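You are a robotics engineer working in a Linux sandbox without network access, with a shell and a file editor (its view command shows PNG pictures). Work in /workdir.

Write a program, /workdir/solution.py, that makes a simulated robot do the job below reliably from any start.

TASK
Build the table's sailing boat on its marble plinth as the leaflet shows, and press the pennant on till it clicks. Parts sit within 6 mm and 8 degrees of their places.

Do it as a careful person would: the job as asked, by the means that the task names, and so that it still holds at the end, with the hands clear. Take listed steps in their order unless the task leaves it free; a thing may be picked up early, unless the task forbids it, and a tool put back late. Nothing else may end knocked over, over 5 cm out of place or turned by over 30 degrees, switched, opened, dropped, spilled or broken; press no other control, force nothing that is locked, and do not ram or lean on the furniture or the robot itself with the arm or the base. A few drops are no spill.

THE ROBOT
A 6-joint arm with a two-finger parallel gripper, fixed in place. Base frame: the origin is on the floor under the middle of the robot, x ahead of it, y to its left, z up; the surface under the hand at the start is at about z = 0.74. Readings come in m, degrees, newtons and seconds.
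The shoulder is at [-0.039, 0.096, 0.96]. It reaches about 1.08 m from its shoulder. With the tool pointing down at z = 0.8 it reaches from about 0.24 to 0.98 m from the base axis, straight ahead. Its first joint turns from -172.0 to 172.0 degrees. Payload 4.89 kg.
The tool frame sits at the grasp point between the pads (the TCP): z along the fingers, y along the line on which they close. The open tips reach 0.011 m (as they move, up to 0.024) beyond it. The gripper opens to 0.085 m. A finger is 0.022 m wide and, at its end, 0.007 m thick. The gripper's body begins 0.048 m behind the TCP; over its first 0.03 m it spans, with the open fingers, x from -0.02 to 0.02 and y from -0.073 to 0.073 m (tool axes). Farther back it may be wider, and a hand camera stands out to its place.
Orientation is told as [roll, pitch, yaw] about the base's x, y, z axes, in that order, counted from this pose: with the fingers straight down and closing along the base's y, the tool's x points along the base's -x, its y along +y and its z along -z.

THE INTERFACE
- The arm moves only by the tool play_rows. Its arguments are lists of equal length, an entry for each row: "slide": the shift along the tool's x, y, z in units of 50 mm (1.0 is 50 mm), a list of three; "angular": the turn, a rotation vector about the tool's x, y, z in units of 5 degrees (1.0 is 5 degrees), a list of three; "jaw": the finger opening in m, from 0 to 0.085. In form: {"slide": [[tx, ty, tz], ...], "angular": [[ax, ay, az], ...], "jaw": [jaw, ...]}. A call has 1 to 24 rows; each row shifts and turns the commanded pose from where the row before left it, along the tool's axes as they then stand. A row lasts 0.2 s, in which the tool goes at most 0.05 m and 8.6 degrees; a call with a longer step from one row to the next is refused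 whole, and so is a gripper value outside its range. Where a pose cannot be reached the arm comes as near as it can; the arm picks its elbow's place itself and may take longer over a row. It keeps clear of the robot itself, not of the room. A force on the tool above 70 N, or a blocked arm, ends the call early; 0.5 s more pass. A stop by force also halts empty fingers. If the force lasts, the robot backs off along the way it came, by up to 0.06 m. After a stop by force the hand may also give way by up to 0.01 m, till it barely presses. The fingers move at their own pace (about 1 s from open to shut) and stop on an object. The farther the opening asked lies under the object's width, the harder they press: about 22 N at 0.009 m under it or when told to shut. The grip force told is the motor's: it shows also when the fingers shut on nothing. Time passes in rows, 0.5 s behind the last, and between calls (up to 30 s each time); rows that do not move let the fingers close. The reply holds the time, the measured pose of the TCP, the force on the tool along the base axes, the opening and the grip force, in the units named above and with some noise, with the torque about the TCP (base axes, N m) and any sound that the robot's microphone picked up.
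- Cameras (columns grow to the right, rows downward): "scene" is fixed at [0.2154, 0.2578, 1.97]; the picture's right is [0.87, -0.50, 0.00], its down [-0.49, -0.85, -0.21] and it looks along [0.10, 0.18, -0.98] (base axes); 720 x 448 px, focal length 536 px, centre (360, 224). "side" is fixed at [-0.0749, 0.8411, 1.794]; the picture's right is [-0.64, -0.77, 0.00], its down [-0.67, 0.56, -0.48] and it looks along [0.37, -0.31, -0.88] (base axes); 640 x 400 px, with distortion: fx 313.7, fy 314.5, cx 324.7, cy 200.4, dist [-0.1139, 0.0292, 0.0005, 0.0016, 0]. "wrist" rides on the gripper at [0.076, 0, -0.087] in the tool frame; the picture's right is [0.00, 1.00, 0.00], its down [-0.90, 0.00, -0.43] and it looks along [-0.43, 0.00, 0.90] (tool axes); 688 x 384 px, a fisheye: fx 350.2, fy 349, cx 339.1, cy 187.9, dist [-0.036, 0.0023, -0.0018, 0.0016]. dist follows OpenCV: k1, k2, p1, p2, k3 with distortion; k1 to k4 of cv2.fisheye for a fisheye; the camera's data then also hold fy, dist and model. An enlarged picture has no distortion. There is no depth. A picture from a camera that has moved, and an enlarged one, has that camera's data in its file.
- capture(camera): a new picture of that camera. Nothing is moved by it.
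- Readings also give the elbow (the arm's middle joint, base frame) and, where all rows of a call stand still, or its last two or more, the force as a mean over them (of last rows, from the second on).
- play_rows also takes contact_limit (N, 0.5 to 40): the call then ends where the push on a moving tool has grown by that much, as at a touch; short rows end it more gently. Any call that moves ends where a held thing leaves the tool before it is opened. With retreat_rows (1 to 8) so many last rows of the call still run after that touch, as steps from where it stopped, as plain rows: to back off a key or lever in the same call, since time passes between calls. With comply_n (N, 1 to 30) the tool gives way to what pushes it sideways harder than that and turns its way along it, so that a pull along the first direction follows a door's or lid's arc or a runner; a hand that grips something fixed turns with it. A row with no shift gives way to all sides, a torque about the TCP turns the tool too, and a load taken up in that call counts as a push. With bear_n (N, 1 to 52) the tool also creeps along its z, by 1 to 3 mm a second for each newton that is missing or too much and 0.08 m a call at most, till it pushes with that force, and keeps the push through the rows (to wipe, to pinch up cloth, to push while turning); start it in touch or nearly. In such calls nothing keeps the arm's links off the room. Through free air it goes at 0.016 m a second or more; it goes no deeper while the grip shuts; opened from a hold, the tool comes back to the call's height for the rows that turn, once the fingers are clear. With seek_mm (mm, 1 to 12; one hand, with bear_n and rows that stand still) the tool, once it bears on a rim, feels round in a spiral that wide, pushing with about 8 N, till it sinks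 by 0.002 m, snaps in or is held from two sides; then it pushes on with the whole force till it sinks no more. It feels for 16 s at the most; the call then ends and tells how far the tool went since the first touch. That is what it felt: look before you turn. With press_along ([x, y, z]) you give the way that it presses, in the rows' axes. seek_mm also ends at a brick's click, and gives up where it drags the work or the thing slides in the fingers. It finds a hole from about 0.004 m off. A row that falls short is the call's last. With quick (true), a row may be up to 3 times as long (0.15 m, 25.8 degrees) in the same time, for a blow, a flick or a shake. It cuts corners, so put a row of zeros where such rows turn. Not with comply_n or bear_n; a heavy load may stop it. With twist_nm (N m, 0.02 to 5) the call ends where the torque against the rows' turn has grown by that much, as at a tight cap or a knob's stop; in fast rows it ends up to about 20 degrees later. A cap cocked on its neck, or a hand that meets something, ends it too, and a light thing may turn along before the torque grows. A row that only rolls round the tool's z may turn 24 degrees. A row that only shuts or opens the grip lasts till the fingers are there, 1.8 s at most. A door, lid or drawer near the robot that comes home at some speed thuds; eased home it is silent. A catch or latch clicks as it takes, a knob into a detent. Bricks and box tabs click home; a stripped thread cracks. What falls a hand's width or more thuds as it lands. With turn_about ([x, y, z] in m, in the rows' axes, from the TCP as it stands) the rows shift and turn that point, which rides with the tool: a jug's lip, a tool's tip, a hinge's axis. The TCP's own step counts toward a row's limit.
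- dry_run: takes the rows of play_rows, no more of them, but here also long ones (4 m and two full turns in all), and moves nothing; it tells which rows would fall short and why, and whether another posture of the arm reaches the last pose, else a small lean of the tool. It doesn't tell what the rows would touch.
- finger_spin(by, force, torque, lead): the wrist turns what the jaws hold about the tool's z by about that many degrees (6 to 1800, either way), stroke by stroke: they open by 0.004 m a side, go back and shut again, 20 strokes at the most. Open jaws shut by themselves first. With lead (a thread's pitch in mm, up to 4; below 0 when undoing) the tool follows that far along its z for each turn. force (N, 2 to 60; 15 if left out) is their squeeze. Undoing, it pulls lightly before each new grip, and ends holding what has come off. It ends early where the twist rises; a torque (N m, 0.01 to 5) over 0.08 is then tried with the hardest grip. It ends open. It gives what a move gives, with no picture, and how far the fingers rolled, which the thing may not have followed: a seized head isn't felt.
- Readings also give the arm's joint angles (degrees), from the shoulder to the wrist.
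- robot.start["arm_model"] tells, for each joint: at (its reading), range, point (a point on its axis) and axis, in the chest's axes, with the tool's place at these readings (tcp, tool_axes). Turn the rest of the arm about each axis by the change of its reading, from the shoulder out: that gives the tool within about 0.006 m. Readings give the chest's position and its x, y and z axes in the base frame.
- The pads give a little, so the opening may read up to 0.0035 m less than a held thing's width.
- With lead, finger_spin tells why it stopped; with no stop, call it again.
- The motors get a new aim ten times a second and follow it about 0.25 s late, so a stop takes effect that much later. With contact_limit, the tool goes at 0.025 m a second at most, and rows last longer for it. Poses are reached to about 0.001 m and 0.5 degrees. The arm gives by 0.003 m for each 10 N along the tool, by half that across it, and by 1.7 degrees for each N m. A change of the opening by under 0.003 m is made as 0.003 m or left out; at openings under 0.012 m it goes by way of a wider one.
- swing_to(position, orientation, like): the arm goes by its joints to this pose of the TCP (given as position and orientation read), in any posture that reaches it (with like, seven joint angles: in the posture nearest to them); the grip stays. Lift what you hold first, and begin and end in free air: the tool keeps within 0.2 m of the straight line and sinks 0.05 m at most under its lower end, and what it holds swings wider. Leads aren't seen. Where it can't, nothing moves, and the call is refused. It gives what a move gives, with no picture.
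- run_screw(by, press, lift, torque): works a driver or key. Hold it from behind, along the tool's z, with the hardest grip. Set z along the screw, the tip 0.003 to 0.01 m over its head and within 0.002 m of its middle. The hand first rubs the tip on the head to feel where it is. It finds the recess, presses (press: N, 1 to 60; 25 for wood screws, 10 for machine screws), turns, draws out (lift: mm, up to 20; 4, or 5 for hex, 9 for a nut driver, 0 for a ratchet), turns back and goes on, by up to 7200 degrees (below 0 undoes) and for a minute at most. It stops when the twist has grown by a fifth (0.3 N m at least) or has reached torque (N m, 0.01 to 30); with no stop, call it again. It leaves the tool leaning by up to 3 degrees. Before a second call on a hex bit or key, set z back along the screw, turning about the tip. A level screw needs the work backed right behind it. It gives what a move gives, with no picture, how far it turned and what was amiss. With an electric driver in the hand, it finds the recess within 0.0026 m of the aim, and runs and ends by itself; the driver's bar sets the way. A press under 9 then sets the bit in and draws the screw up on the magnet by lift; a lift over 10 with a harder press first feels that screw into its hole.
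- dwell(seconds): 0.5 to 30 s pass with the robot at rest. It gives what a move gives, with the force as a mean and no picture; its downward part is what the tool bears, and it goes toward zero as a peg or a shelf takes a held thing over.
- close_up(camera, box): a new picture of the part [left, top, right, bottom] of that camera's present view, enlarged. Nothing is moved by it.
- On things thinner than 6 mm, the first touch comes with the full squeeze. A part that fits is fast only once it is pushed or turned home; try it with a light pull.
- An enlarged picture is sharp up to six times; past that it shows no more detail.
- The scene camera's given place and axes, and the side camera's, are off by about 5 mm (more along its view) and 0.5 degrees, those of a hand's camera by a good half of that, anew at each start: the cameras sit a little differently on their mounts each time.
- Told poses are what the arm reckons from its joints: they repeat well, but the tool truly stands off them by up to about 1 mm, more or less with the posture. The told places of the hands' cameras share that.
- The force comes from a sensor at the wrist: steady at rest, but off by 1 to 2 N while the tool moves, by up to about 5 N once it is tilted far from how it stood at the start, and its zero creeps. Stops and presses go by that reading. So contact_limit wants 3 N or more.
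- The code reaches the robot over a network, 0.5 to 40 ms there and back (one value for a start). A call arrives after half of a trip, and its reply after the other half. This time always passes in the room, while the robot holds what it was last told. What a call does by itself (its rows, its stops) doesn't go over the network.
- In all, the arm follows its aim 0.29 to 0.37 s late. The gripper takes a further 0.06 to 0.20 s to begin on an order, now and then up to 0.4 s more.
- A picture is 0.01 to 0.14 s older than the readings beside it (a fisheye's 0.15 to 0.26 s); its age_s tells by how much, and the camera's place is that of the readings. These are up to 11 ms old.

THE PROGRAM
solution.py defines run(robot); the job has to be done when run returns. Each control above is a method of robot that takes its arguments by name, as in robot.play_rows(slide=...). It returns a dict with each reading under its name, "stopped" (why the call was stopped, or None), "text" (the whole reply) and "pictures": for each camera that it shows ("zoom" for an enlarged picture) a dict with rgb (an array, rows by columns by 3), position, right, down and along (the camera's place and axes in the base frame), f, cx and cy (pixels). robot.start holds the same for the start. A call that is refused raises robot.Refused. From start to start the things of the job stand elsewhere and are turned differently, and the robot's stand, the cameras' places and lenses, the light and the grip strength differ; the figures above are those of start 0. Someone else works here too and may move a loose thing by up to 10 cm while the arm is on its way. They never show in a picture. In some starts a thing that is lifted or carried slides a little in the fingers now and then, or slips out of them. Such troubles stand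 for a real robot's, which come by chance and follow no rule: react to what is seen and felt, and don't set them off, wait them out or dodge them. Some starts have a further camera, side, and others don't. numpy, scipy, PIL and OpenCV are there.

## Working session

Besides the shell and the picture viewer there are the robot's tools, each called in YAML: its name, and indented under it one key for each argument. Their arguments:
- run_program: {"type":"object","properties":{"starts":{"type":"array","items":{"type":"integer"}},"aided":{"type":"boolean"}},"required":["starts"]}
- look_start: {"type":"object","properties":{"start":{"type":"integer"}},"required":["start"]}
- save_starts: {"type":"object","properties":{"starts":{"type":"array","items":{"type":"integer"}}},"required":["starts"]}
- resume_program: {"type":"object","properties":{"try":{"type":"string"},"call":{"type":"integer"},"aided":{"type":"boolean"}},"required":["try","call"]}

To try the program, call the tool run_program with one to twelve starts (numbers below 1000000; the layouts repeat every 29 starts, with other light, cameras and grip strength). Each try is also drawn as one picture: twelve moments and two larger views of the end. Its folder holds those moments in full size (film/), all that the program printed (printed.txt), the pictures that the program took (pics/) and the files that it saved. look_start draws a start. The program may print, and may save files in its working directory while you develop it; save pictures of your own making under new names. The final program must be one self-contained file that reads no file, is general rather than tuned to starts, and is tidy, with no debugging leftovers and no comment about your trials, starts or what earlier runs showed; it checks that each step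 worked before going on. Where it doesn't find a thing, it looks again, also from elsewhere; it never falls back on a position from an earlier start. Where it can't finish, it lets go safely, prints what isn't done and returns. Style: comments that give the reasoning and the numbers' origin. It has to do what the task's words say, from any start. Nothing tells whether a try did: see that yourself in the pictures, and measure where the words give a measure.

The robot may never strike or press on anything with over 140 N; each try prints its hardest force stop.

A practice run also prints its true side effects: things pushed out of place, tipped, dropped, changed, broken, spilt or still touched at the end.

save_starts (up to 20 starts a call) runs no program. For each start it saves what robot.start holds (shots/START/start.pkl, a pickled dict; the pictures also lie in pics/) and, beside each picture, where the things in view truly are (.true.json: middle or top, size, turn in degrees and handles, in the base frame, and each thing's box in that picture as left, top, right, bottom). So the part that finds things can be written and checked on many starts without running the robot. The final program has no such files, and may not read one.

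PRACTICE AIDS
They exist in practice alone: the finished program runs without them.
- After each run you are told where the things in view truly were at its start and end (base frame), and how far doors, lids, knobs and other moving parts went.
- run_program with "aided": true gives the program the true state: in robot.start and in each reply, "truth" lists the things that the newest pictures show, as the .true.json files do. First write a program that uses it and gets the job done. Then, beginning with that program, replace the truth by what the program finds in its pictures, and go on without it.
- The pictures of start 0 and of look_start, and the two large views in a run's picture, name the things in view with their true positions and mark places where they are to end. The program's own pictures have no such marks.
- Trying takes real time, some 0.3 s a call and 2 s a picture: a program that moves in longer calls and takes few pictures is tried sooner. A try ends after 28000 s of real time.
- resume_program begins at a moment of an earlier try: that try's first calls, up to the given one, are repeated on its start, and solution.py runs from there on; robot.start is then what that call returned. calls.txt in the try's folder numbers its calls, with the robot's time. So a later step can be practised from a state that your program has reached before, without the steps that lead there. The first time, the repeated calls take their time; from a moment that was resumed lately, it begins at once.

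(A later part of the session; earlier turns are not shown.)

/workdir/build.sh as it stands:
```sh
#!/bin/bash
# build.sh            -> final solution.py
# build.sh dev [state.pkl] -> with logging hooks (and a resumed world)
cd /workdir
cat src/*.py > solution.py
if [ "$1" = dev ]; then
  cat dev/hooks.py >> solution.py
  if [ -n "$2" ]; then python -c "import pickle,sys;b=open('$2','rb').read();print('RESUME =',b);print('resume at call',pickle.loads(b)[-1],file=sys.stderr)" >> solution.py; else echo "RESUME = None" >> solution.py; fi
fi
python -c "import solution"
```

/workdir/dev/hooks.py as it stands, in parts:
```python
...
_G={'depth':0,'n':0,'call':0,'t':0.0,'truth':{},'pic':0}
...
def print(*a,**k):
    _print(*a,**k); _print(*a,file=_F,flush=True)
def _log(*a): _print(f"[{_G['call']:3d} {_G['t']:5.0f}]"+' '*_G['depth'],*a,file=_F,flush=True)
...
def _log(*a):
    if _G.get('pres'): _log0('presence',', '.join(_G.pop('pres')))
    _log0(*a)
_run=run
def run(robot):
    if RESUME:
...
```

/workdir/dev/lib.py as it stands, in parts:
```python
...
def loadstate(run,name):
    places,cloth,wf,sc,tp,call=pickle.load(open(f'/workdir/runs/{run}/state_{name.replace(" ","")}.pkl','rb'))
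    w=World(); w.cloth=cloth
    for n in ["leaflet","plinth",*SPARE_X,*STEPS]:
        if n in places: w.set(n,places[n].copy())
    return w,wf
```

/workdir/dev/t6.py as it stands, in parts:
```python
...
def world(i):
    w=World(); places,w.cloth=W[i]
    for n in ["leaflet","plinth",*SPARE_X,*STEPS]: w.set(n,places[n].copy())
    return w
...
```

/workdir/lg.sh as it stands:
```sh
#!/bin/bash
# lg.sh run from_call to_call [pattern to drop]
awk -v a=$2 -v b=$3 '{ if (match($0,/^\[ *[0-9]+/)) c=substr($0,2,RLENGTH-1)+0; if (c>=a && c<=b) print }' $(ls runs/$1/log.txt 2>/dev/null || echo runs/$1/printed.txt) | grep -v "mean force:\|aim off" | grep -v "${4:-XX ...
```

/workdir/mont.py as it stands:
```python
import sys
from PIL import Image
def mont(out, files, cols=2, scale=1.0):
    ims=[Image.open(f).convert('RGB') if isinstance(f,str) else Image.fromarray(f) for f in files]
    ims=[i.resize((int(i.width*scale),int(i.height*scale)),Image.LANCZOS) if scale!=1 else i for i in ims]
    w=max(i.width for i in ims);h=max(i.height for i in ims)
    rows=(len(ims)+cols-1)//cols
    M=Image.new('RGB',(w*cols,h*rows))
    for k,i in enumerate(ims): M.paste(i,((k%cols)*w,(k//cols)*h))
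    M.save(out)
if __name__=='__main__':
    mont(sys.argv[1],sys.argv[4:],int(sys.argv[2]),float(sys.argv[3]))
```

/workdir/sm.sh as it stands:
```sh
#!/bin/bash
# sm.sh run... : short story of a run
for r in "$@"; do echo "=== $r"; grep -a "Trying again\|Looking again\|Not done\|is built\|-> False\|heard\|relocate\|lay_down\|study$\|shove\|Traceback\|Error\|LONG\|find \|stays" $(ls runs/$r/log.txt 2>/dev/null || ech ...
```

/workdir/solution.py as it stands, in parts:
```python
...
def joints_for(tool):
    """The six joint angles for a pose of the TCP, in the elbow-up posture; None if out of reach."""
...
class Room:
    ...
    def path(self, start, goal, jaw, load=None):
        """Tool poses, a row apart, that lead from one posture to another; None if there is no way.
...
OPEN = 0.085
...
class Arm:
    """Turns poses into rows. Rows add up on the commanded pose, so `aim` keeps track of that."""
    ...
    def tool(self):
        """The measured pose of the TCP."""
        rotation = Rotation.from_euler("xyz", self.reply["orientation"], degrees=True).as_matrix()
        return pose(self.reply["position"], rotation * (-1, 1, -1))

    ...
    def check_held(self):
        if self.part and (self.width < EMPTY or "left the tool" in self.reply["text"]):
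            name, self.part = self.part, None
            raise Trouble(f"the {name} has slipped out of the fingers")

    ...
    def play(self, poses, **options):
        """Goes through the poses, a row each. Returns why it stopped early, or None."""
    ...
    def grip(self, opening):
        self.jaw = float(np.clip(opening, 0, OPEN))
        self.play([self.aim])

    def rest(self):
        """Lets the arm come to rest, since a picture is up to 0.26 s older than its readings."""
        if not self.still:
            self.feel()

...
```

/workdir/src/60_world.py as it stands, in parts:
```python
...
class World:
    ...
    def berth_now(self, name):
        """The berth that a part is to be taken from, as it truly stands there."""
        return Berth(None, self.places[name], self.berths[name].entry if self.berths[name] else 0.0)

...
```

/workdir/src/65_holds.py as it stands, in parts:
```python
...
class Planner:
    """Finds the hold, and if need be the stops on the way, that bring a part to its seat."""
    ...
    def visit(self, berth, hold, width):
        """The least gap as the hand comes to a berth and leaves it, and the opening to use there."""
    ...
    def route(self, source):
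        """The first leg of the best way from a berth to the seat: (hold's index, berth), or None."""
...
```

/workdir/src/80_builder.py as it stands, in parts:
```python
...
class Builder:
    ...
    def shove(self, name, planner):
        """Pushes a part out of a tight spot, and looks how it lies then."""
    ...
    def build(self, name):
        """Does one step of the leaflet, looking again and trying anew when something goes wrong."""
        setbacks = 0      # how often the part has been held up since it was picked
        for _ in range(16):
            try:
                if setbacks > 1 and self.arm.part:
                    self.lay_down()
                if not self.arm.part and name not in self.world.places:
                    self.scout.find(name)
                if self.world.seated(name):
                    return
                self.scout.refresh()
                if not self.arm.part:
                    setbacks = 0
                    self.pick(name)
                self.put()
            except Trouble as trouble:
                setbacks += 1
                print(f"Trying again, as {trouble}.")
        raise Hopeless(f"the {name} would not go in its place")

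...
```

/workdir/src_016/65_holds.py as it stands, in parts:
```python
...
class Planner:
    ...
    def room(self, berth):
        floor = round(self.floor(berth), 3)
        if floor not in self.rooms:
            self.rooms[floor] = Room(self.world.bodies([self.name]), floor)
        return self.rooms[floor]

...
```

```bash
cd /workdir; ./lg.sh 022_start19 172 206 "presence"; echo; ./lg.sh 022_start19 250 275 "presence"; echo;  ./lg.sh 021_start14 380 405 "presence"
```

```text
[174   296]    fit#94 lifebuoy q=0.86 d=0.11 moved [-0.24  0.31  1.45] [-0.03 -0.01 -0.53] err [ 0.5  -0.46  0.21]
[174   296]   measure -> True
[174   296] DONE lifebuoy [-0.24  0.31  1.45] [-0.03 -0.01 -0.53] cpu 51 pics 35
[174   296] build wheel
[174   296]  refresh
[175   296]  pick wheel
[175   296]   route
[175   296]   route -> hull w 0.032299999999999995 tcp [-22.55   4.67  34.78] z [ 0.77 -0.25 -0.59] 0.1s
[178   301]   fit#95 wheel q=0.91 d=0.06 moved [ 0.05  0.42 -0.05] [ 0.05 -0.37 -0.58] err [ 0.02 -0.6   0.36]
[178   301]   grasp 0.032299999999999995
[181   306]    . 8 5 [264.7 456.4 778.5] F [-0.3, 0.0, 0.3] w 0.0444 
[182   308]    . 7 5 [266.  463.  770.1] F [-0.3, 0.7, -0.6] w 0.0444 
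[185   310]    feel [-0.5   0.67 -0.57] [266.  463.1 768.9] 0.0444
[188   314]   feel [-0.25  0.73 -1.74] [266.4 463.  776.4] 0.0316
[190   316]   feel [-0.64  0.17 -1.27] [266.3 463.1 788.6] 0.0316
[190   316]  take_aim 0.35
[193   323]   fit#96 wheel q=0.86 d=0.12 moved [-0.39 -1.83 -1.37] [-3.3   0.95  0.87] err [ 0.44 -0.86  0.45]
[193   323]   fit#97 hull q=0.86 d=0.21 moved [ 1.52 -0.08 -0.25] [0.01 0.   0.28] err [ 0.72 -1.95 -0.77]
[193   323]  take_aim -> True
[193   323]  lower
[199   331]   . 24 4 [374.4 557.7 872.8] F [1.8, 1.2, -2.1] w 0.0312 TOUCH 7
[200   332]   . 24 7 [374.5 557.7 872.4] F [1.0, 1.0, -2.5] w 0.0312 TOUCH 5
[206   338]   . 24 4 [375.9 556.3 874.3] F [1.1, -0.2, -1.4] w 0.0312 TOUCH 5

[250   391]   . 24 4 [375.9 556.9 875.3] F [0.7, -0.2, -0.9] w 0.0308 TOUCH 6
[251   393]   . 24 7 [375.7 557.2 875.1] F [0.9, -0.1, -0.7] w 0.0308 TOUCH 5
[257   399]   . 24 4 [374.1 558.3 873.6] F [0.7, -0.2, -2.0] w 0.0308 TOUCH 7
[258   405]   . 24 7 [375.  559.  853.3] F [0.4, 0.2, -1.1] w 0.0308 TOUCH 24
[258   405]  lower -> True
[258   405]  release
[260   408]   measure wheel
[263   412]    fit#101 wheel q=0.83 d=0.03 moved [-0.93  0.14  0.6 ] [ 0.05 -2.09 -0.76] err [ 0.42 -1.58  0.03]
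[263   412]   measure -> True
[263   412] DONE wheel [-0.93  0.14  0.6 ] [ 0.05 -2.09 -0.76] cpu 56 pics 42
[263   412] build rudder
[263   412]  refresh
[264   412]  pick rudder
[264   412]   route
[264   412]   route -> None w 0.042 tcp [-13.    19.7   14.69] z [ 0.   -0.77 -0.64] 1.2s
[267   421]   fit#102 rudder q=0.81 d=0.18 moved [-0.75  0.16  0.1 ] [0.74 0.05 0.03] err [-0.72 -1.28  0.68]
[267   421]   grasp 0.042
[269   424]    . 8 5 [369.2 289.6 775.8] F [0.3, 0.7, -1.2] w 0.0545 
[270   426]    . 7 5 [376.5 289.7 767.3] F [-0.3, -0.2, -1.0] w 0.0545 
[275   430]    feel [ 0.2   0.14 -1.72] [377.8 289.5 766.1] 0.0545

[380   582]    . 7 5 [677.6 291.7 799.2] F [-0.1, 0.3, 0.8] w 0.0272 
[385   587]    feel [-0.13  0.42  0.21] [676.7 291.4 798.1] 0.0272
[388   590]   feel [ 0.45  0.33 -0.74] [676.5 291.5 805.5] 0.0152
[390   593]   feel [ 0.11  0.44 -0.66] [676.3 291.6 827.9] 0.0152
[390   593]  take_aim 0.35
[393   597]   fit#117 pennant q=0.95 d=0.08 moved [-0.4   0.25  0.84] [0.1  1.44 0.02] err [-0.06 -0.21  0.73]
[393   597]   fit#118 main sail q=0.94 d=0.08 moved [0.33 0.29 1.83] [ 0.12 -0.3   0.12] err [ 0.04 -0.39  1.62]
[393   597]  take_aim -> True
[393   597]  lower
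[399   604]   . 21 4 [ 438.6  557.2 1021.4] F [0.2, 0.1, 0.6] w 0.0152 TOUCH 8
[400   606]   . 16 7 [ 438.8  557.4 1021.4] F [0.1, 0.2, 1.1] w 0.0152 TOUCH 6
[405   612]   . 21 4 [ 439.3  555.7 1021.3] F [0.2, -0.1, 0.6] w 0.0152 TOUCH 8
```

```bash
cd /workdir; grep -a "slipped" runs/*/printed.txt | sed 's/Trying again, as //' | uniq -c; cat dev/t6.py dev/t7.py
```

```text
      1 runs/016_start0/printed.txt:the wheel has slipped out of the fingers.
      1 runs/016_start1/printed.txt:the hull has slipped out of the fingers.
      1 runs/017_start0/printed.txt:the hull has slipped out of the fingers.
      1 runs/017_start1/printed.txt:the cabin has slipped out of the fingers.
      1 runs/017_start1/printed.txt:the wheel has slipped out of the fingers.
      1 runs/018_start2/printed.txt:the hull has slipped out of the fingers.
      1 runs/018_start4/printed.txt:the wheel has slipped out of the fingers.
      1 runs/019_start8/printed.txt:the hull has slipped out of the fingers.
      1 runs/020_start13/printed.txt:the rudder has slipped out of the fingers.
      1 runs/021_start0/printed.txt:the wheel has slipped out of the fingers.
      1 runs/021_start1/printed.txt:the cabin has slipped out of the fingers.
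      2 runs/021_start1/printed.txt:the rudder has slipped out of the fingers.
      2 runs/022_start16/printed.txt:the wheel has slipped out of the fingers.
      1 runs/022_start16/printed.txt:the rudder has slipped out of the fingers.
# offline planner test
from lib import *
W=pickle.load(open('/workdir/dev/worlds.pkl','rb'))
def world(i):
    w=World(); places,w.cloth=W[i]
    for n in ["leaflet","plinth",*SPARE_X,*STEPS]: w.set(n,places[n].copy())
    return w
if __name__=='__main__':
  for i in map(int,sys.argv[1:]):
    w=world(i); print('== start',i); j=np.delete(start(i)['joint angles'],2)
    for name in STEPS:
        for leg in range(4):
            t=time.process_time()
            src=w.berth_now(name)
            P=Planner(w,name)
            try: idx,berth=P.route(src)
            except TypeError as e:
                print('  FAIL',e,round(time.process_time()-t,1)); berth=STEPS[name][0]; w.set(name,w.place_of(berth)); break
            hold,width=P.tools[idx],P.widths[idx]
            g=[P.visit(b,hold,width) for b in (src,berth)]
            lean=[angle_between((w.place_of(b)@hold)[:3,2],-UP) for b in (src,berth)]
            t1=time.process_time()
            a=joints_for(w.place_of(src)@hold@pose((0,0,-APPROACH)))
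            p1=Room(w.bodies()).path(j,a,g[0][1])
            a=joints_for(shifted(w.place_of(src)@hold,(src.entry+.02)*UP)); b=joints_for(shifted(w.place_of(berth)@hold,(berth.entry+.012)*UP))
            p2=Room(w.bodies([name])).path(a,b,width,apply(inverse(hold),SHAPES[name].cloud))
            j=joints_for(w.place_of(berth)@hold@pose((0,0,-APPROACH)))
            print(f'  {name:9s}->{str(berth.carrier):14s} w{width*1000:4.0f} tcp{np.round(hold[:3,3]*1000)} z{np.round(hold[:3,2],2)} lean{np.round(lean)} gaps{[round(x[0]*1000,1) for x in g]} sight {tenon_in_sight(name,hold,width):.2f} rows {p1 and len(p1)} {p2 and len(p2)} t {t1-t:.1f} {time.process_time()-t1:.1f}',flush=True)
            w.set(name,w.place_of(berth))
            if berth in STEPS[name]: break
# planner test for fallen parts:  t7.py start name [name...]
from t6 import *
def route(w,name):
    out=[]
    for leg in range(5):
        P=Planner(w,name); src=w.berth_now(name)
        r=P.route(src)
        if r is None: return out+['FAIL', 'shove' if P.shove() else 'no shove']
        idx,berth=r
        h=P.tools[idx]
        lean=[round(angle_between((w.place_of(b)@h)[:3,2],-UP)) for b in (src,berth)]
        out.append(f"{berth.carrier} w{P.widths[idx]*1000:.0f} {lean}")
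        w.set(name,w.place_of(berth))
        if berth in STEPS[name]: return out
    return out+['LOOP']
if __name__=='__main__':
  i=int(sys.argv[1]); rng=np.random.default_rng(i)
  for name in sys.argv[2:]:
    for k,rest in enumerate(RESTS[name]):
        for rep in range(2):
            w=world(i)
            for n in STEPS:
                if n==name: break
                w.set(n,w.place_of(STEPS[n][0]))
            spot=w.free_spot(name); w.set(name,pose(spot)@turn('z',rng.uniform(0,360))@rest)
            t=time.process_time(); r=route(w,name)
            print(name,k,np.round(-rest[2,:3],2),r,f'{time.process_time()-t:.1f}s',flush=True)
```

```bash
cd /workdir; python - <<'EOF'
s=open('dev/hooks.py').read()
s=s.replace("_run=run\n",'''_go=Arm.go
def _g(s,room,target,opening=OPEN):
    if s.part in DROP:
        rng=_G.setdefault('rng',np.random.default_rng(int(abs(s.tool[0,3])*1e4)+len(DROP)))
        if rng.random()<.65:
            DROP.remove(s.part); rows=room.path(s.joints,joints_for(target),s.width,s.load)
            s.play(rows[:int(len(rows)*rng.random())+1]); _log('TEST DROP',s.part,s.tool[:3,3]*1000)
            s.grip(min(OPEN,s.width+.02)); s.grip(0); s.rest(); s.check_held()
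    return _go(s,room,target,opening)
Arm.go=_g
_run=run
''')
open('dev/hooks.py','w').write(s)
s=open('build.sh').read()
s=s.replace('''  cat dev/hooks.py >> solution.py
''','''  cat dev/hooks.py >> solution.py
  echo "DROP = [$DROP]" >> solution.py
''')
open('build.sh','w').write(s)
EOF
sed -i 's/\\|stays"/\\|stays\\|TEST DROP\\|leant"/' sm.sh; DROP='"mizzen","jib","main sail","pennant"' ./build.sh dev; tail -3 solution.py; cd dev; PYTHONPATH=.:$PYTHONPATH timeout 500 python t6.py 17 3 | cut -c1-150
```

```text
    _log('end cpu',_time.process_time(),'pics',_G['pic'])
DROP = ["mizzen","jib","main sail","pennant"]
RESUME = None
== start 17
  hull     ->plinth         w  58 tcp[-0.  0. -3.] z[ 0.  0. -1.] lean[0. 0.] gaps[40.0, 40.0] sight 0.00 rows 9 28 t 1.8 0.1
  cabin    ->hull           w  36 tcp[-23.   0.  28.] z[ 0.  0. -1.] lean[0. 0.] gaps[np.float64(33.7), 20.8] sight 0.00 rows 40 41 t 0.1 0.7
  lifebuoy ->hull           w  36 tcp[-0.  0. 26.] z[-0.17  0.04 -0.98] lean[10. 10.] gaps[np.float64(24.7), 14.8] sight 0.00 rows 32 19 t 4.3 0.1
  wheel    ->None           w  32 tcp[-24.   0.  24.] z[ 1. -0.  0.] lean[0. 0.] gaps[np.float64(19.1), np.float64(35.4)] sight 0.25 rows 39 16 t 14.1
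  wheel    ->sail block     w  32 tcp[-23.  -5.  35.] z[ 0.77  0.25 -0.59] lean[40. 54.] gaps[np.float64(23.5), 17.8] sight 0.50 rows 27 21 t 6.7 0.1
  wheel    ->hull           w  32 tcp[-8. -5. 35.] z[ 0.    0.38 -0.92] lean[23. 23.] gaps[12.5, 19.0] sight 0.75 rows 30 15 t 0.9 0.2
  rudder   ->None           w  42 tcp[-13.  20.  15.] z[ 0.   -0.77 -0.64] lean[35. 52.] gaps[np.float64(24.7), np.float64(15.6)] sight 0.50 rows 21 2
  rudder   ->hull           w  12 tcp[-0.  0. 27.] z[ 0.  0. -1.] lean[14.  0.] gaps[40.0, 23.6] sight 0.50 rows 43 44 t 0.0 0.7
  mizzen   ->hull           w  11 tcp[  4.  -1. 114.] z[-0.33  0.09 -0.94] lean[18. 20.] gaps[13.1, 40.0] sight 0.75 rows 6 11 t 1.6 0.1
  jib      ->hull           w   8 tcp[ 2.  0. 31.] z[-0.17  0.   -0.98] lean[ 8. 10.] gaps[29.2, 13.0] sight 0.50 rows 18 9 t 0.4 0.1
  main sail->hull           w  11 tcp[ -0.   0. 166.] z[ 0.  0. -1.] lean[2. 0.] gaps[40.0, 11.6] sight 0.50 rows 29 17 t 0.6 0.3
  pennant  ->main sail      w  15 tcp[-0.  0. 28.] z[ 0.  0. -1.] lean[0. 0.] gaps[10.6, 9.2] sight 1.00 rows 24 13 t 0.3 0.1
== start 3
  hull     ->plinth         w  58 tcp[-0.  0. -3.] z[ 0.  0. -1.] lean[0. 0.] gaps[40.0, 40.0] sight 0.00 rows 28 8 t 0.0 0.1
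  cabin    ->hull           w  78 tcp[-23.  -8.  18.] z[-0.    0.17 -0.98] lean[10. 10.] gaps[21.6, 16.9] sight 0.50 rows 24 20 t 3.8 0.2
  lifebuoy ->hull           w  36 tcp[ 0.  0. 26.] z[ 0.15  0.09 -0.98] lean[10. 10.] gaps[np.float64(29.7), 13.3] sight 0.25 rows 13 25 t 4.4 0.2
  FAIL cannot unpack non-iterable NoneType object 41.9
  rudder   ->None           w  42 tcp[-13.  20.  15.] z[ 0.   -0.77 -0.64] lean[35. 52.] gaps[np.float64(24.7), np.float64(19.6)] sight 0.50 rows 26 2
  rudder   ->hull           w  12 tcp[-13.   0.  27.] z[ 0.  0. -1.] lean[14.  0.] gaps[40.0, 30.7] sight 0.50 rows 18 37 t 0.0 0.7
  mizzen   ->hull           w  11 tcp[  4.  -1. 114.] z[-0.33  0.09 -0.94] lean[18. 20.] gaps[13.1, 40.0] sight 0.75 rows 8 9 t 1.3 0.1
  jib      ->hull           w   8 tcp[ 2.  0. 31.] z[-0.17  0.   -0.98] lean[ 8. 10.] gaps[29.2, 13.0] sight 0.50 rows 18 8 t 0.0 0.1
  main sail->hull           w  11 tcp[ -0.   0. 166.] z[ 0.  0. -1.] lean[2. 0.] gaps[40.0, 11.6] sight 0.50 rows 16 12 t 0.0 0.6
  pennant  ->main sail      w  15 tcp[-0.  0. 28.] z[ 0.  0. -1.] lean[0. 0.] gaps[10.6, 9.2] sight 1.00 rows 13 13 t 0.2 0.1
```

```bash
cd /workdir/dev; cat > /tmp/c.py <<'EOF'
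from lib import *
import t6
for w in (loadstate('021_start3','lifebuoy')[0], t6.world(3)):
    print(w.places['wheel'])
    t=time.time(); P=Planner(w,'wheel'); r=P.route(w.berth_now('wheel')); print(r and (r[1].carrier,P.tools[r[0]][:3,3],P.visit(w.berth_now('wheel'),P.tools[r[0]],P.widths[r[0]])),time.time()-t, P.shove())
EOF
PYTHONPATH=.:$PYTHONPATH python /tmp/c.py
```

```text
[[ 0.397 -0.894 -0.21   0.177]
 [ 0.918  0.386  0.094  0.541]
 [-0.003 -0.23   0.973  0.763]
 [ 0.     0.     0.     1.   ]]
('hull', array([-0.002, -0.011,  0.04 ]), (0.005747387513518333, np.float64(0.027800000000000002))) 14.534705400466919 None
[[ 0.    -0.921  0.391  0.17 ]
 [ 0.     0.391  0.921  0.53 ]
 [-1.     0.     0.     0.746]
 [ 0.     0.     0.     1.   ]]
None 43.60437226295471 None
```

run_program:
  starts: [31,34,38,43]
  aided: true

```text
start 31: the program ran to its end; ended at 931 s after 489 calls; force stops 0; side effects: none; picture: runs/023_start31/film.png
truly, at the start (base frame, m): boat hull middle [0.504, 0.626, 0.771], turned 142.0 degrees; blue cabin middle [0.855, 0.225, 0.75], turned -46.0 degrees; red lifebuoy middle [0.095, 0.646, 0.745], turned 3.0 degrees; steering wheel middle [0.0, 0.766, 0.748], turned -171.0 degrees; boat rudder middle [0.392, 0.204, 0.746], turned 153.0 degrees; blue mizzen sail middle [0.204, 0.7, 0.816], turned -48.0 degrees; orange jib sail middle [0.653, 0.332, 0.83], turned -41.0 degrees; white main sail middle [0.242, 0.762, 0.846], turned -48.0 degrees; red pennant middle [0.633, 0.257, 0.781], turned -41.0 degrees; sail block middle [0.21, 0.746, 0.755], turned -48.0 degrees; marble plinth middle [0.428, 0.499, 0.763], turned -45.0 degrees
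truly, at the end (base frame, m): boat hull middle [0.434, 0.492, 0.801], turned -45.0 degrees; blue cabin middle [0.429, 0.496, 0.826], turned -45.0 degrees; red lifebuoy middle [0.483, 0.443, 0.822], turned -45.0 degrees; steering wheel middle [0.384, 0.541, 0.825], turned -45.0 degrees; boat rudder middle [0.318, 0.607, 0.81], turned -44.0 degrees; blue mizzen sail middle [0.294, 0.603, 0.744], turned 75.0 degrees; orange jib sail middle [0.653, 0.332, 0.83], turned -41.0 degrees; white main sail middle [0.242, 0.762, 0.846], turned -48.0 degrees; red pennant middle [0.633, 0.257, 0.781], turned -41.0 degrees
Trying again, as the mizzen has slipped out of the fingers.
Trying again, as the mizzen has slipped out of the fingers.
Trying again, as no hold reached the mizzen where it lay.
Trying again, as no hold reached the mizzen where it lay.
Trying again, as no hold reached the mizzen where it lay.
Trying again, as no hold reached the mizzen where it lay.
Trying again, as no hold reached the mizzen where it lay.
Trying again, as no hold reached the mizzen where it lay.
Trying again, as no hold reached the mizzen where it lay.
Trying again, as no hold reached the mizzen where it lay.
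Trying again, as no hold reached the mizzen where it lay.
Trying again, as no hold reached the mizzen where it lay.
Trying again, as no hold reached the mizzen where it lay.
Trying again, as no hold reached the mizzen where it lay.
Trying again, as no hold reached the mizzen where it lay.
Not done, as the mizzen would not go in its place. Not in place: mizzen, jib, main sail, pennant.

start 34: the program ran to its end; ended at 1357 s after 793 calls; force stops 0; side effects: none; picture: runs/023_start34/film.png
truly, at the start (base frame, m): boat hull middle [0.495, 0.59, 0.771], turned 125.0 degrees; blue cabin middle [0.576, 0.096, 0.75], turned 139.0 degrees; red lifebuoy middle [0.331, 0.332, 0.745], turned 89.0 degrees; steering wheel middle [0.195, 0.552, 0.748], turned -60.0 degrees; boat rudder middle [0.831, 0.253, 0.746], turned 42.0 degrees; blue mizzen sail middle [0.251, 0.584, 0.816], turned -46.0 degrees; orange jib sail middle [0.656, 0.322, 0.83], turned -12.0 degrees; white main sail middle [0.288, 0.647, 0.846], turned -46.0 degrees; red pennant middle [0.675, 0.247, 0.781], turned -12.0 degrees; marble plinth middle [0.428, 0.428, 0.763], turned -45.0 degrees; fittings block middle [0.64, 0.29, 0.76], turned -12.0 degrees; sail block middle [0.256, 0.629, 0.755], turned -46.0 degrees
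truly, at the end (base frame, m): boat hull middle [0.435, 0.42, 0.801], turned -45.0 degrees; blue cabin middle [0.429, 0.426, 0.826], turned -45.0 degrees; red lifebuoy middle [0.484, 0.372, 0.822], turned 135.0 degrees; steering wheel middle [0.385, 0.47, 0.825], turned -45.0 degrees; boat rudder middle [0.319, 0.537, 0.81], turned -45.0 degrees; blue mizzen sail middle [0.342, 0.514, 0.861], turned -45.0 degrees; orange jib sail middle [0.492, 0.364, 0.876], turned -45.0 degrees; white main sail middle [0.41, 0.445, 0.892], turned -45.0 degrees; red pennant middle [0.428, 0.426, 0.991], turned -42.0 degrees
Trying again, as the grip failed at the cabin.
Trying again, as the mizzen has slipped out of the fingers.
Trying again, as the jib has slipped out of the fingers.
Trying again, as the main sail has slipped out of the fingers.
Trying again, as the pennant has slipped out of the fingers.
The boat is built, and its pennant has clicked.

start 38: the program ran to its end; ended at 1289 s after 803 calls; force stops 0; side effects: none; picture: runs/023_start38/film.png
truly, at the start (base frame, m): boat hull middle [0.727, 0.389, 0.771], turned -59.0 degrees; blue cabin middle [0.706, 0.069, 0.75], turned -39.0 degrees; red lifebuoy middle [0.263, 0.449, 0.745], turned 162.0 degrees; steering wheel middle [0.294, 0.788, 0.748], turned -53.0 degrees; boat rudder middle [0.507, 0.489, 0.746], turned -145.0 degrees; blue mizzen sail middle [0.197, 0.623, 0.816], turned -56.0 degrees; orange jib sail middle [0.541, 0.216, 0.83], turned -15.0 degrees; white main sail middle [0.243, 0.679, 0.846], turned -56.0 degrees; red pennant middle [0.557, 0.139, 0.781], turned -15.0 degrees; fittings block middle [0.524, 0.184, 0.76], turned -15.0 degrees; marble plinth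 middle [0.428, 0.428, 0.763], turned -45.0 degrees
truly, at the end (base frame, m): boat hull middle [0.434, 0.421, 0.801], turned -45.0 degrees; blue cabin middle [0.429, 0.425, 0.826], turned -45.0 degrees; red lifebuoy middle [0.485, 0.371, 0.822], turned 56.0 degrees; steering wheel middle [0.385, 0.471, 0.825], turned -47.0 degrees; boat rudder middle [0.319, 0.537, 0.81], turned -45.0 degrees; blue mizzen sail middle [0.342, 0.514, 0.861], turned -45.0 degrees; orange jib sail middle [0.492, 0.364, 0.876], turned -45.0 degrees; white main sail middle [0.41, 0.446, 0.892], turned -45.0 degrees; red pennant middle [0.429, 0.428, 0.991], turned -45.0 degrees
Trying again, as the hull was not as it had been seen.
Trying again, as the mizzen has slipped out of the fingers.
Trying again, as the jib has slipped out of the fingers.
Trying again, as the main sail has slipped out of the fingers.
Trying again, as the main sail was not as it had been seen.
Trying again, as the pennant has slipped out of the fingers.
Trying again, as no hold reached the lifebuoy where it lay.
Trying again, as no hold reached the lifebuoy where it lay.
Trying again, as no hold reached the lifebuoy where it lay.
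Trying again, as no hold reached the lifebuoy where it lay.
Trying again, as no hold reached the lifebuoy where it lay.
Trying again, as no hold reached the lifebuoy where it lay.
Trying again, as no hold reached the lifebuoy where it lay.
Trying again, as no hold reached the lifebuoy where it lay.
Trying again, as no hold reached the lifebuoy where it lay.
Trying again, as no hold reached the lifebuoy where it lay.
Trying again, as no hold reached the lifebuoy where it lay.
Trying again, as no hold reached the lifebuoy where it lay.
Trying again, as no hold reached the lifebuoy where it lay.
Trying again, as no hold reached the lifebuoy where it lay.
Trying again, as no hold reached the lifebuoy where it lay.
Trying again, as no hold reached the lifebuoy where it lay.
Not done, as the lifebuoy would not go in its place. Not in place: lifebuoy.

start 43: the program ran to its end; ended at 688 s after 442 calls; force stops 0; side effects: yacht mizzen is still touched; picture: runs/023_start43/film.png
truly, at the start (base frame, m): boat hull middle [0.34, 0.442, 0.771], turned -51.0 degrees; blue cabin middle [0.717, 0.485, 0.75], turned 20.0 degrees; red lifebuoy middle [0.184, 0.734, 0.745], turned -19.0 degrees; steering wheel middle [0.11, 0.706, 0.748], turned -73.0 degrees; boat rudder middle [0.603, 0.529, 0.746], turned 54.0 degrees; blue mizzen sail middle [0.299, 0.8, 0.816], turned -33.0 degrees; orange jib sail middle [0.688, 0.377, 0.83], turned -44.0 degrees; white main sail middle [0.319, 0.869, 0.846], turned -33.0 degrees; red pennant middle [0.664, 0.303, 0.781], turned -44.0 degrees; fittings block middle [0.658, 0.358, 0.76], turned -44.0 degrees; marble plinth middle [0.428, 0.569, 0.763], turned -45.0 degrees
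truly, at the end (base frame, m): boat hull middle [0.435, 0.562, 0.801], turned -45.0 degrees; blue cabin middle [0.43, 0.567, 0.826], turned -45.0 degrees; red lifebuoy middle [0.484, 0.513, 0.822], turned 45.0 degrees; steering wheel middle [0.384, 0.612, 0.825], turned -45.0 degrees; boat rudder middle [0.319, 0.678, 0.81], turned -45.0 degrees; blue mizzen sail middle [0.335, 0.71, 0.764], turned 86.0 degrees; orange jib sail middle [0.688, 0.377, 0.83], turned -44.0 degrees; white main sail middle [0.32, 0.87, 0.846], turned -33.0 degrees; red pennant middle [0.664, 0.303, 0.781], turned -44.0 degrees; sail block middle [0.293, 0.845, 0.755], turned -33.0 degrees; marble plinth middle [0.428, 0.569, 0.763], turned -45.0 degrees; leaflet middle [0.631, 0.815, 0.873], turned -48.0 degrees
Trying again, as the mizzen has slipped out of the fingers.
Trying again, as the mizzen needs another hold.
Trying again, as the mizzen has slipped out of the fingers.
Trying again, as the mizzen needs another hold.
Trying again, as the mizzen has slipped out of the fingers.
Trying again, as there is no free way for the arm.
Trying again, as there is no free way for the arm.
Trying again, as there is no free way for the arm.
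Trying again, as there is no free way for the arm.
Trying again, as there is no free way for the arm.
Trying again, as there is no free way for the arm.
Trying again, as there is no free way for the arm.
Trying again, as there is no free way for the arm.
Trying again, as there is no free way for the arm.
Not done, as the mizzen would not go in its place. Not in place: mizzen, jib, main sail, pennant.
The arm stays where it is, as there is no free way for the arm.
```

```bash
cd /workdir; ./sm.sh 023_start31 023_start34 023_start38 023_start43 | cut -c1-120 | awk '!s[substr($0,12)]++ || /===/ || /TEST/'; ./lg.sh 023_start31 285 395 "presence\|fit#\|feel" | cut -c1-150
```

```text
=== 023_start31
[128   229]  take_aim -> False
[128   229]  study
[262   447]   TEST DROP mizzen [224.5 674.7 967. ]
[263   448]   . 1  [224.5 674.7 967.1] F [0.0, 0.9, -1.2] w 0.0304 mean force: [0.15, 1.07, -1.07] heard: thud
Trying again, as the mizzen has slipped out of the fingers.
[365   590]  lower -> False
[373   604]   shove mizzen
[373   604]    relocate mizzen
Trying again, as no hold reached the mizzen where it lay.
Not done, as the mizzen would not go in its place. Not in place: mizzen, jib, main sail, pennant.
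=== 023_start34
[ 99   202]   relocate cabin
[106   215]    measure -> False
[112   223]    identify -> False
[112   223]    find cabin
Trying again, as the grip failed at the cabin.
[373   646]   TEST DROP mizzen [273.  559.5 950.5]
[374   647]   . 1  [273.4 559.  950.7] F [-0.6, -0.5, 0.0] w 0.0305 mean force: [-0.43, -0.33, 0.01] heard: thud
[472   805]   TEST DROP jib [604.1 344.5 867.4]
Trying again, as the jib has slipped out of the fingers.
[481   819]   identify -> False
[555   995]   TEST DROP main sail [355.1 580.9 997.2]
Trying again, as the main sail has slipped out of the fingers.
[647  1148]   TEST DROP pennant [ 508.3  454.3 1035.5]
[648  1150]   . 1  [ 508.3  454.3 1035.4] F [-0.5, 0.1, -0.4] w 0.0351 mean force: [-0.42, 0.26, -0.18] heard: thud
Trying again, as the pennant has slipped out of the fingers.
[761  1310]  . 2  [ 441.1  416.  1027.5] F [-1.5, 0.8, 15.3] w 0.0 heard: snap
The boat is built, and its pennant has clicked.
=== 023_start38
[ 45   104]   relocate hull
[ 57   120]    find hull
Trying again, as the hull was not as it had been seen.
[282   462]   TEST DROP mizzen [ 366.4  535.8 1001. ]
[283   463]   . 1  [ 366.3  535.8 1001. ] F [-1.0, 0.5, -0.6] w 0.0304 mean force: [-1.36, 0.36, -0.7] heard: thud
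[374   600]   TEST DROP jib [503.4 308.1 875.7]
[375   602]   . 1  [503.5 308.  875.7] F [-0.7, -0.1, -0.8] w 0.0276 mean force: [-0.83, -0.17, -0.71] heard: thud
[441   720]   TEST DROP main sail [ 434.9  402.1 1084.2]
[455   746]   relocate main sail
Trying again, as the main sail was not as it had been seen.
[579   927]   TEST DROP pennant [ 465.5  429.7 1032.8]
[580   928]   . 1  [ 465.6  429.7 1032.6] F [-0.7, -0.1, -1.6] w 0.0351 mean force: [-0.63, -0.16, -1.4] heard: thud
[669  1057]  . 2  [ 439.7  416.5 1026.5] F [-0.8, -0.5, 12.2] w 0.0 heard: snap
[684  1086] measure -> False
[684  1086] relocate lifebuoy
[691  1094]   shove lifebuoy
[691  1094]    relocate lifebuoy
Trying again, as no hold reached the lifebuoy where it lay.
Not done, as the lifebuoy would not go in its place. Not in place: lifebuoy.
=== 023_start43
[292   467]   TEST DROP mizzen [352.2 747.9 936.8]
Trying again, as the mizzen needs another hold.
      2 Trying again, as there is no free way for the arm.
[442   685]  lay_down
Trying again, as there is no free way for the arm.
[442   685] lay_down
The arm stays where it is, as there is no free way for the arm.
[288   485]  take_aim 0.35
[292   493]  take_aim -> True
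[292   493]  lower
[298   500]   . 4 4 [189.7 432.4 769.3] F [0.0, -0.7, 1.0] w 0.008 TOUCH 4
[298   500]  lower -> True
[298   500]  release
[300   503]   measure mizzen
[303   506]   measure -> True
[303   506]  refresh
[304   506]  pick mizzen
[304   506]   route
[304   506]   route -> sail block w 0.008 tcp [  0.   -21.99  25.34] z [-0.    0.64 -0.77] 1.4s
[307   512]   grasp 0.008
[309   515]    . 8 5 [187.4 459.5 776. ] F [-0.3, -1.5, 0.5] w 0.0196 
[310   517]    . 6 5 [188.4 450.3 768. ] F [0.1, -2.0, 1.5] w 0.0196 
[317   525]  take_aim 0.35
[320   531]  take_aim -> False
[320   531]  study
[325   540]  study -> True
[325   540]  take_aim 0.6
[329   549]  take_aim -> True
[329   549]  lower
[335   556]   . 24 4 [130.4 741.7 825.2] F [0.6, 1.0, 1.7] w 0.008 TOUCH 7
[336   557]   . 24 7 [130.2 741.4 825.2] F [1.1, 1.8, 2.2] w 0.008 TOUCH 6
[341   563]   . 24 4 [129.9 740.1 825. ] F [1.3, 1.2, 2.0] w 0.008 TOUCH 8
[342   564]   . 24 7 [130.  741.1 824.7] F [1.2, 1.5, 2.3] w 0.008 TOUCH 6
[348   571]   . 24 4 [130.5 743.1 825.2] F [1.7, 1.3, 1.7] w 0.008 TOUCH 7
[349   573]   . 24 7 [130.2 743.1 825.1] F [1.3, 1.2, 1.7] w 0.008 TOUCH 6
[355   579]   . 24 4 [129.3 743.1 825.1] F [1.1, 1.6, 2.0] w 0.008 TOUCH 7
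[356   580]   . 24 7 [129.1 742.8 825.1] F [0.5, 1.4, 2.5] w 0.008 TOUCH 6
[362   587]   . 24 4 [128.9 740.3 825.5] F [1.1, 1.5, 1.9] w 0.008 TOUCH 7
[363   588]   . 24 7 [129.1 740.9 825.3] F [1.2, 1.4, 2.2] w 0.008 TOUCH 6
[365   590]  lower -> False
[365   590]  study
[366   595]   . 24  [288.6 642.2 994.5] F [0.9, 1.0, 1.7] w 0.0 stopped in row 16: the held thing left the tool; the commanded pose is now the measure
Trying again, as the mizzen has slipped out of the fingers.
[366   595]  find mizzen
[369   599]   identify mizzen
[372   604]   identify -> True
[372   604]  refresh
[373   604]  pick mizzen
[373   604]   route
[373   604]   shove mizzen
[373   604]    relocate mizzen
[373   604]     measure mizzen 0.008
[380   625]     measure -> True
Trying again, as no hold reached the mizzen where it lay.
[380   625]  refresh
[381   625]  pick mizzen
[381   625]   route
[381   625]   shove mizzen
[381   625]    relocate mizzen
[381   625]     measure mizzen 0.008
[389   650]     measure -> True
Trying again, as no hold reached the mizzen where it lay.
[389   650]  refresh
[390   650]  pick mizzen
[390   650]   route
[390   650]   shove mizzen
[390   650]    relocate mizzen
[390   650]     measure mizzen 0.008
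```

```bash
cd /workdir; python mont.py v/m.png 2 1.0 runs/023_start31/film/11*.png runs/023_start43/film/11*.png $(ls runs/023_start31/f*mizzen.jpg | tail -1) $(ls runs/023_start43/f*mizzen.jpg | tail -1); cat mont.py | head -20
```

```text
import sys
from PIL import Image
def mont(out, files, cols=2, scale=1.0):
    ims=[Image.open(f).convert('RGB') if isinstance(f,str) else Image.fromarray(f) for f in files]
    ims=[i.resize((int(i.width*scale),int(i.height*scale)),Image.LANCZOS) if scale!=1 else i for i in ims]
    w=max(i.width for i in ims);h=max(i.height for i in ims)
    rows=(len(ims)+cols-1)//cols
    M=Image.new('RGB',(w*cols,h*rows))
    for k,i in enumerate(ims): M.paste(i,((k%cols)*w,(k//cols)*h))
    M.save(out)
if __name__=='__main__':
    mont(sys.argv[1],sys.argv[4:],int(sys.argv[2]),float(sys.argv[3]))
```

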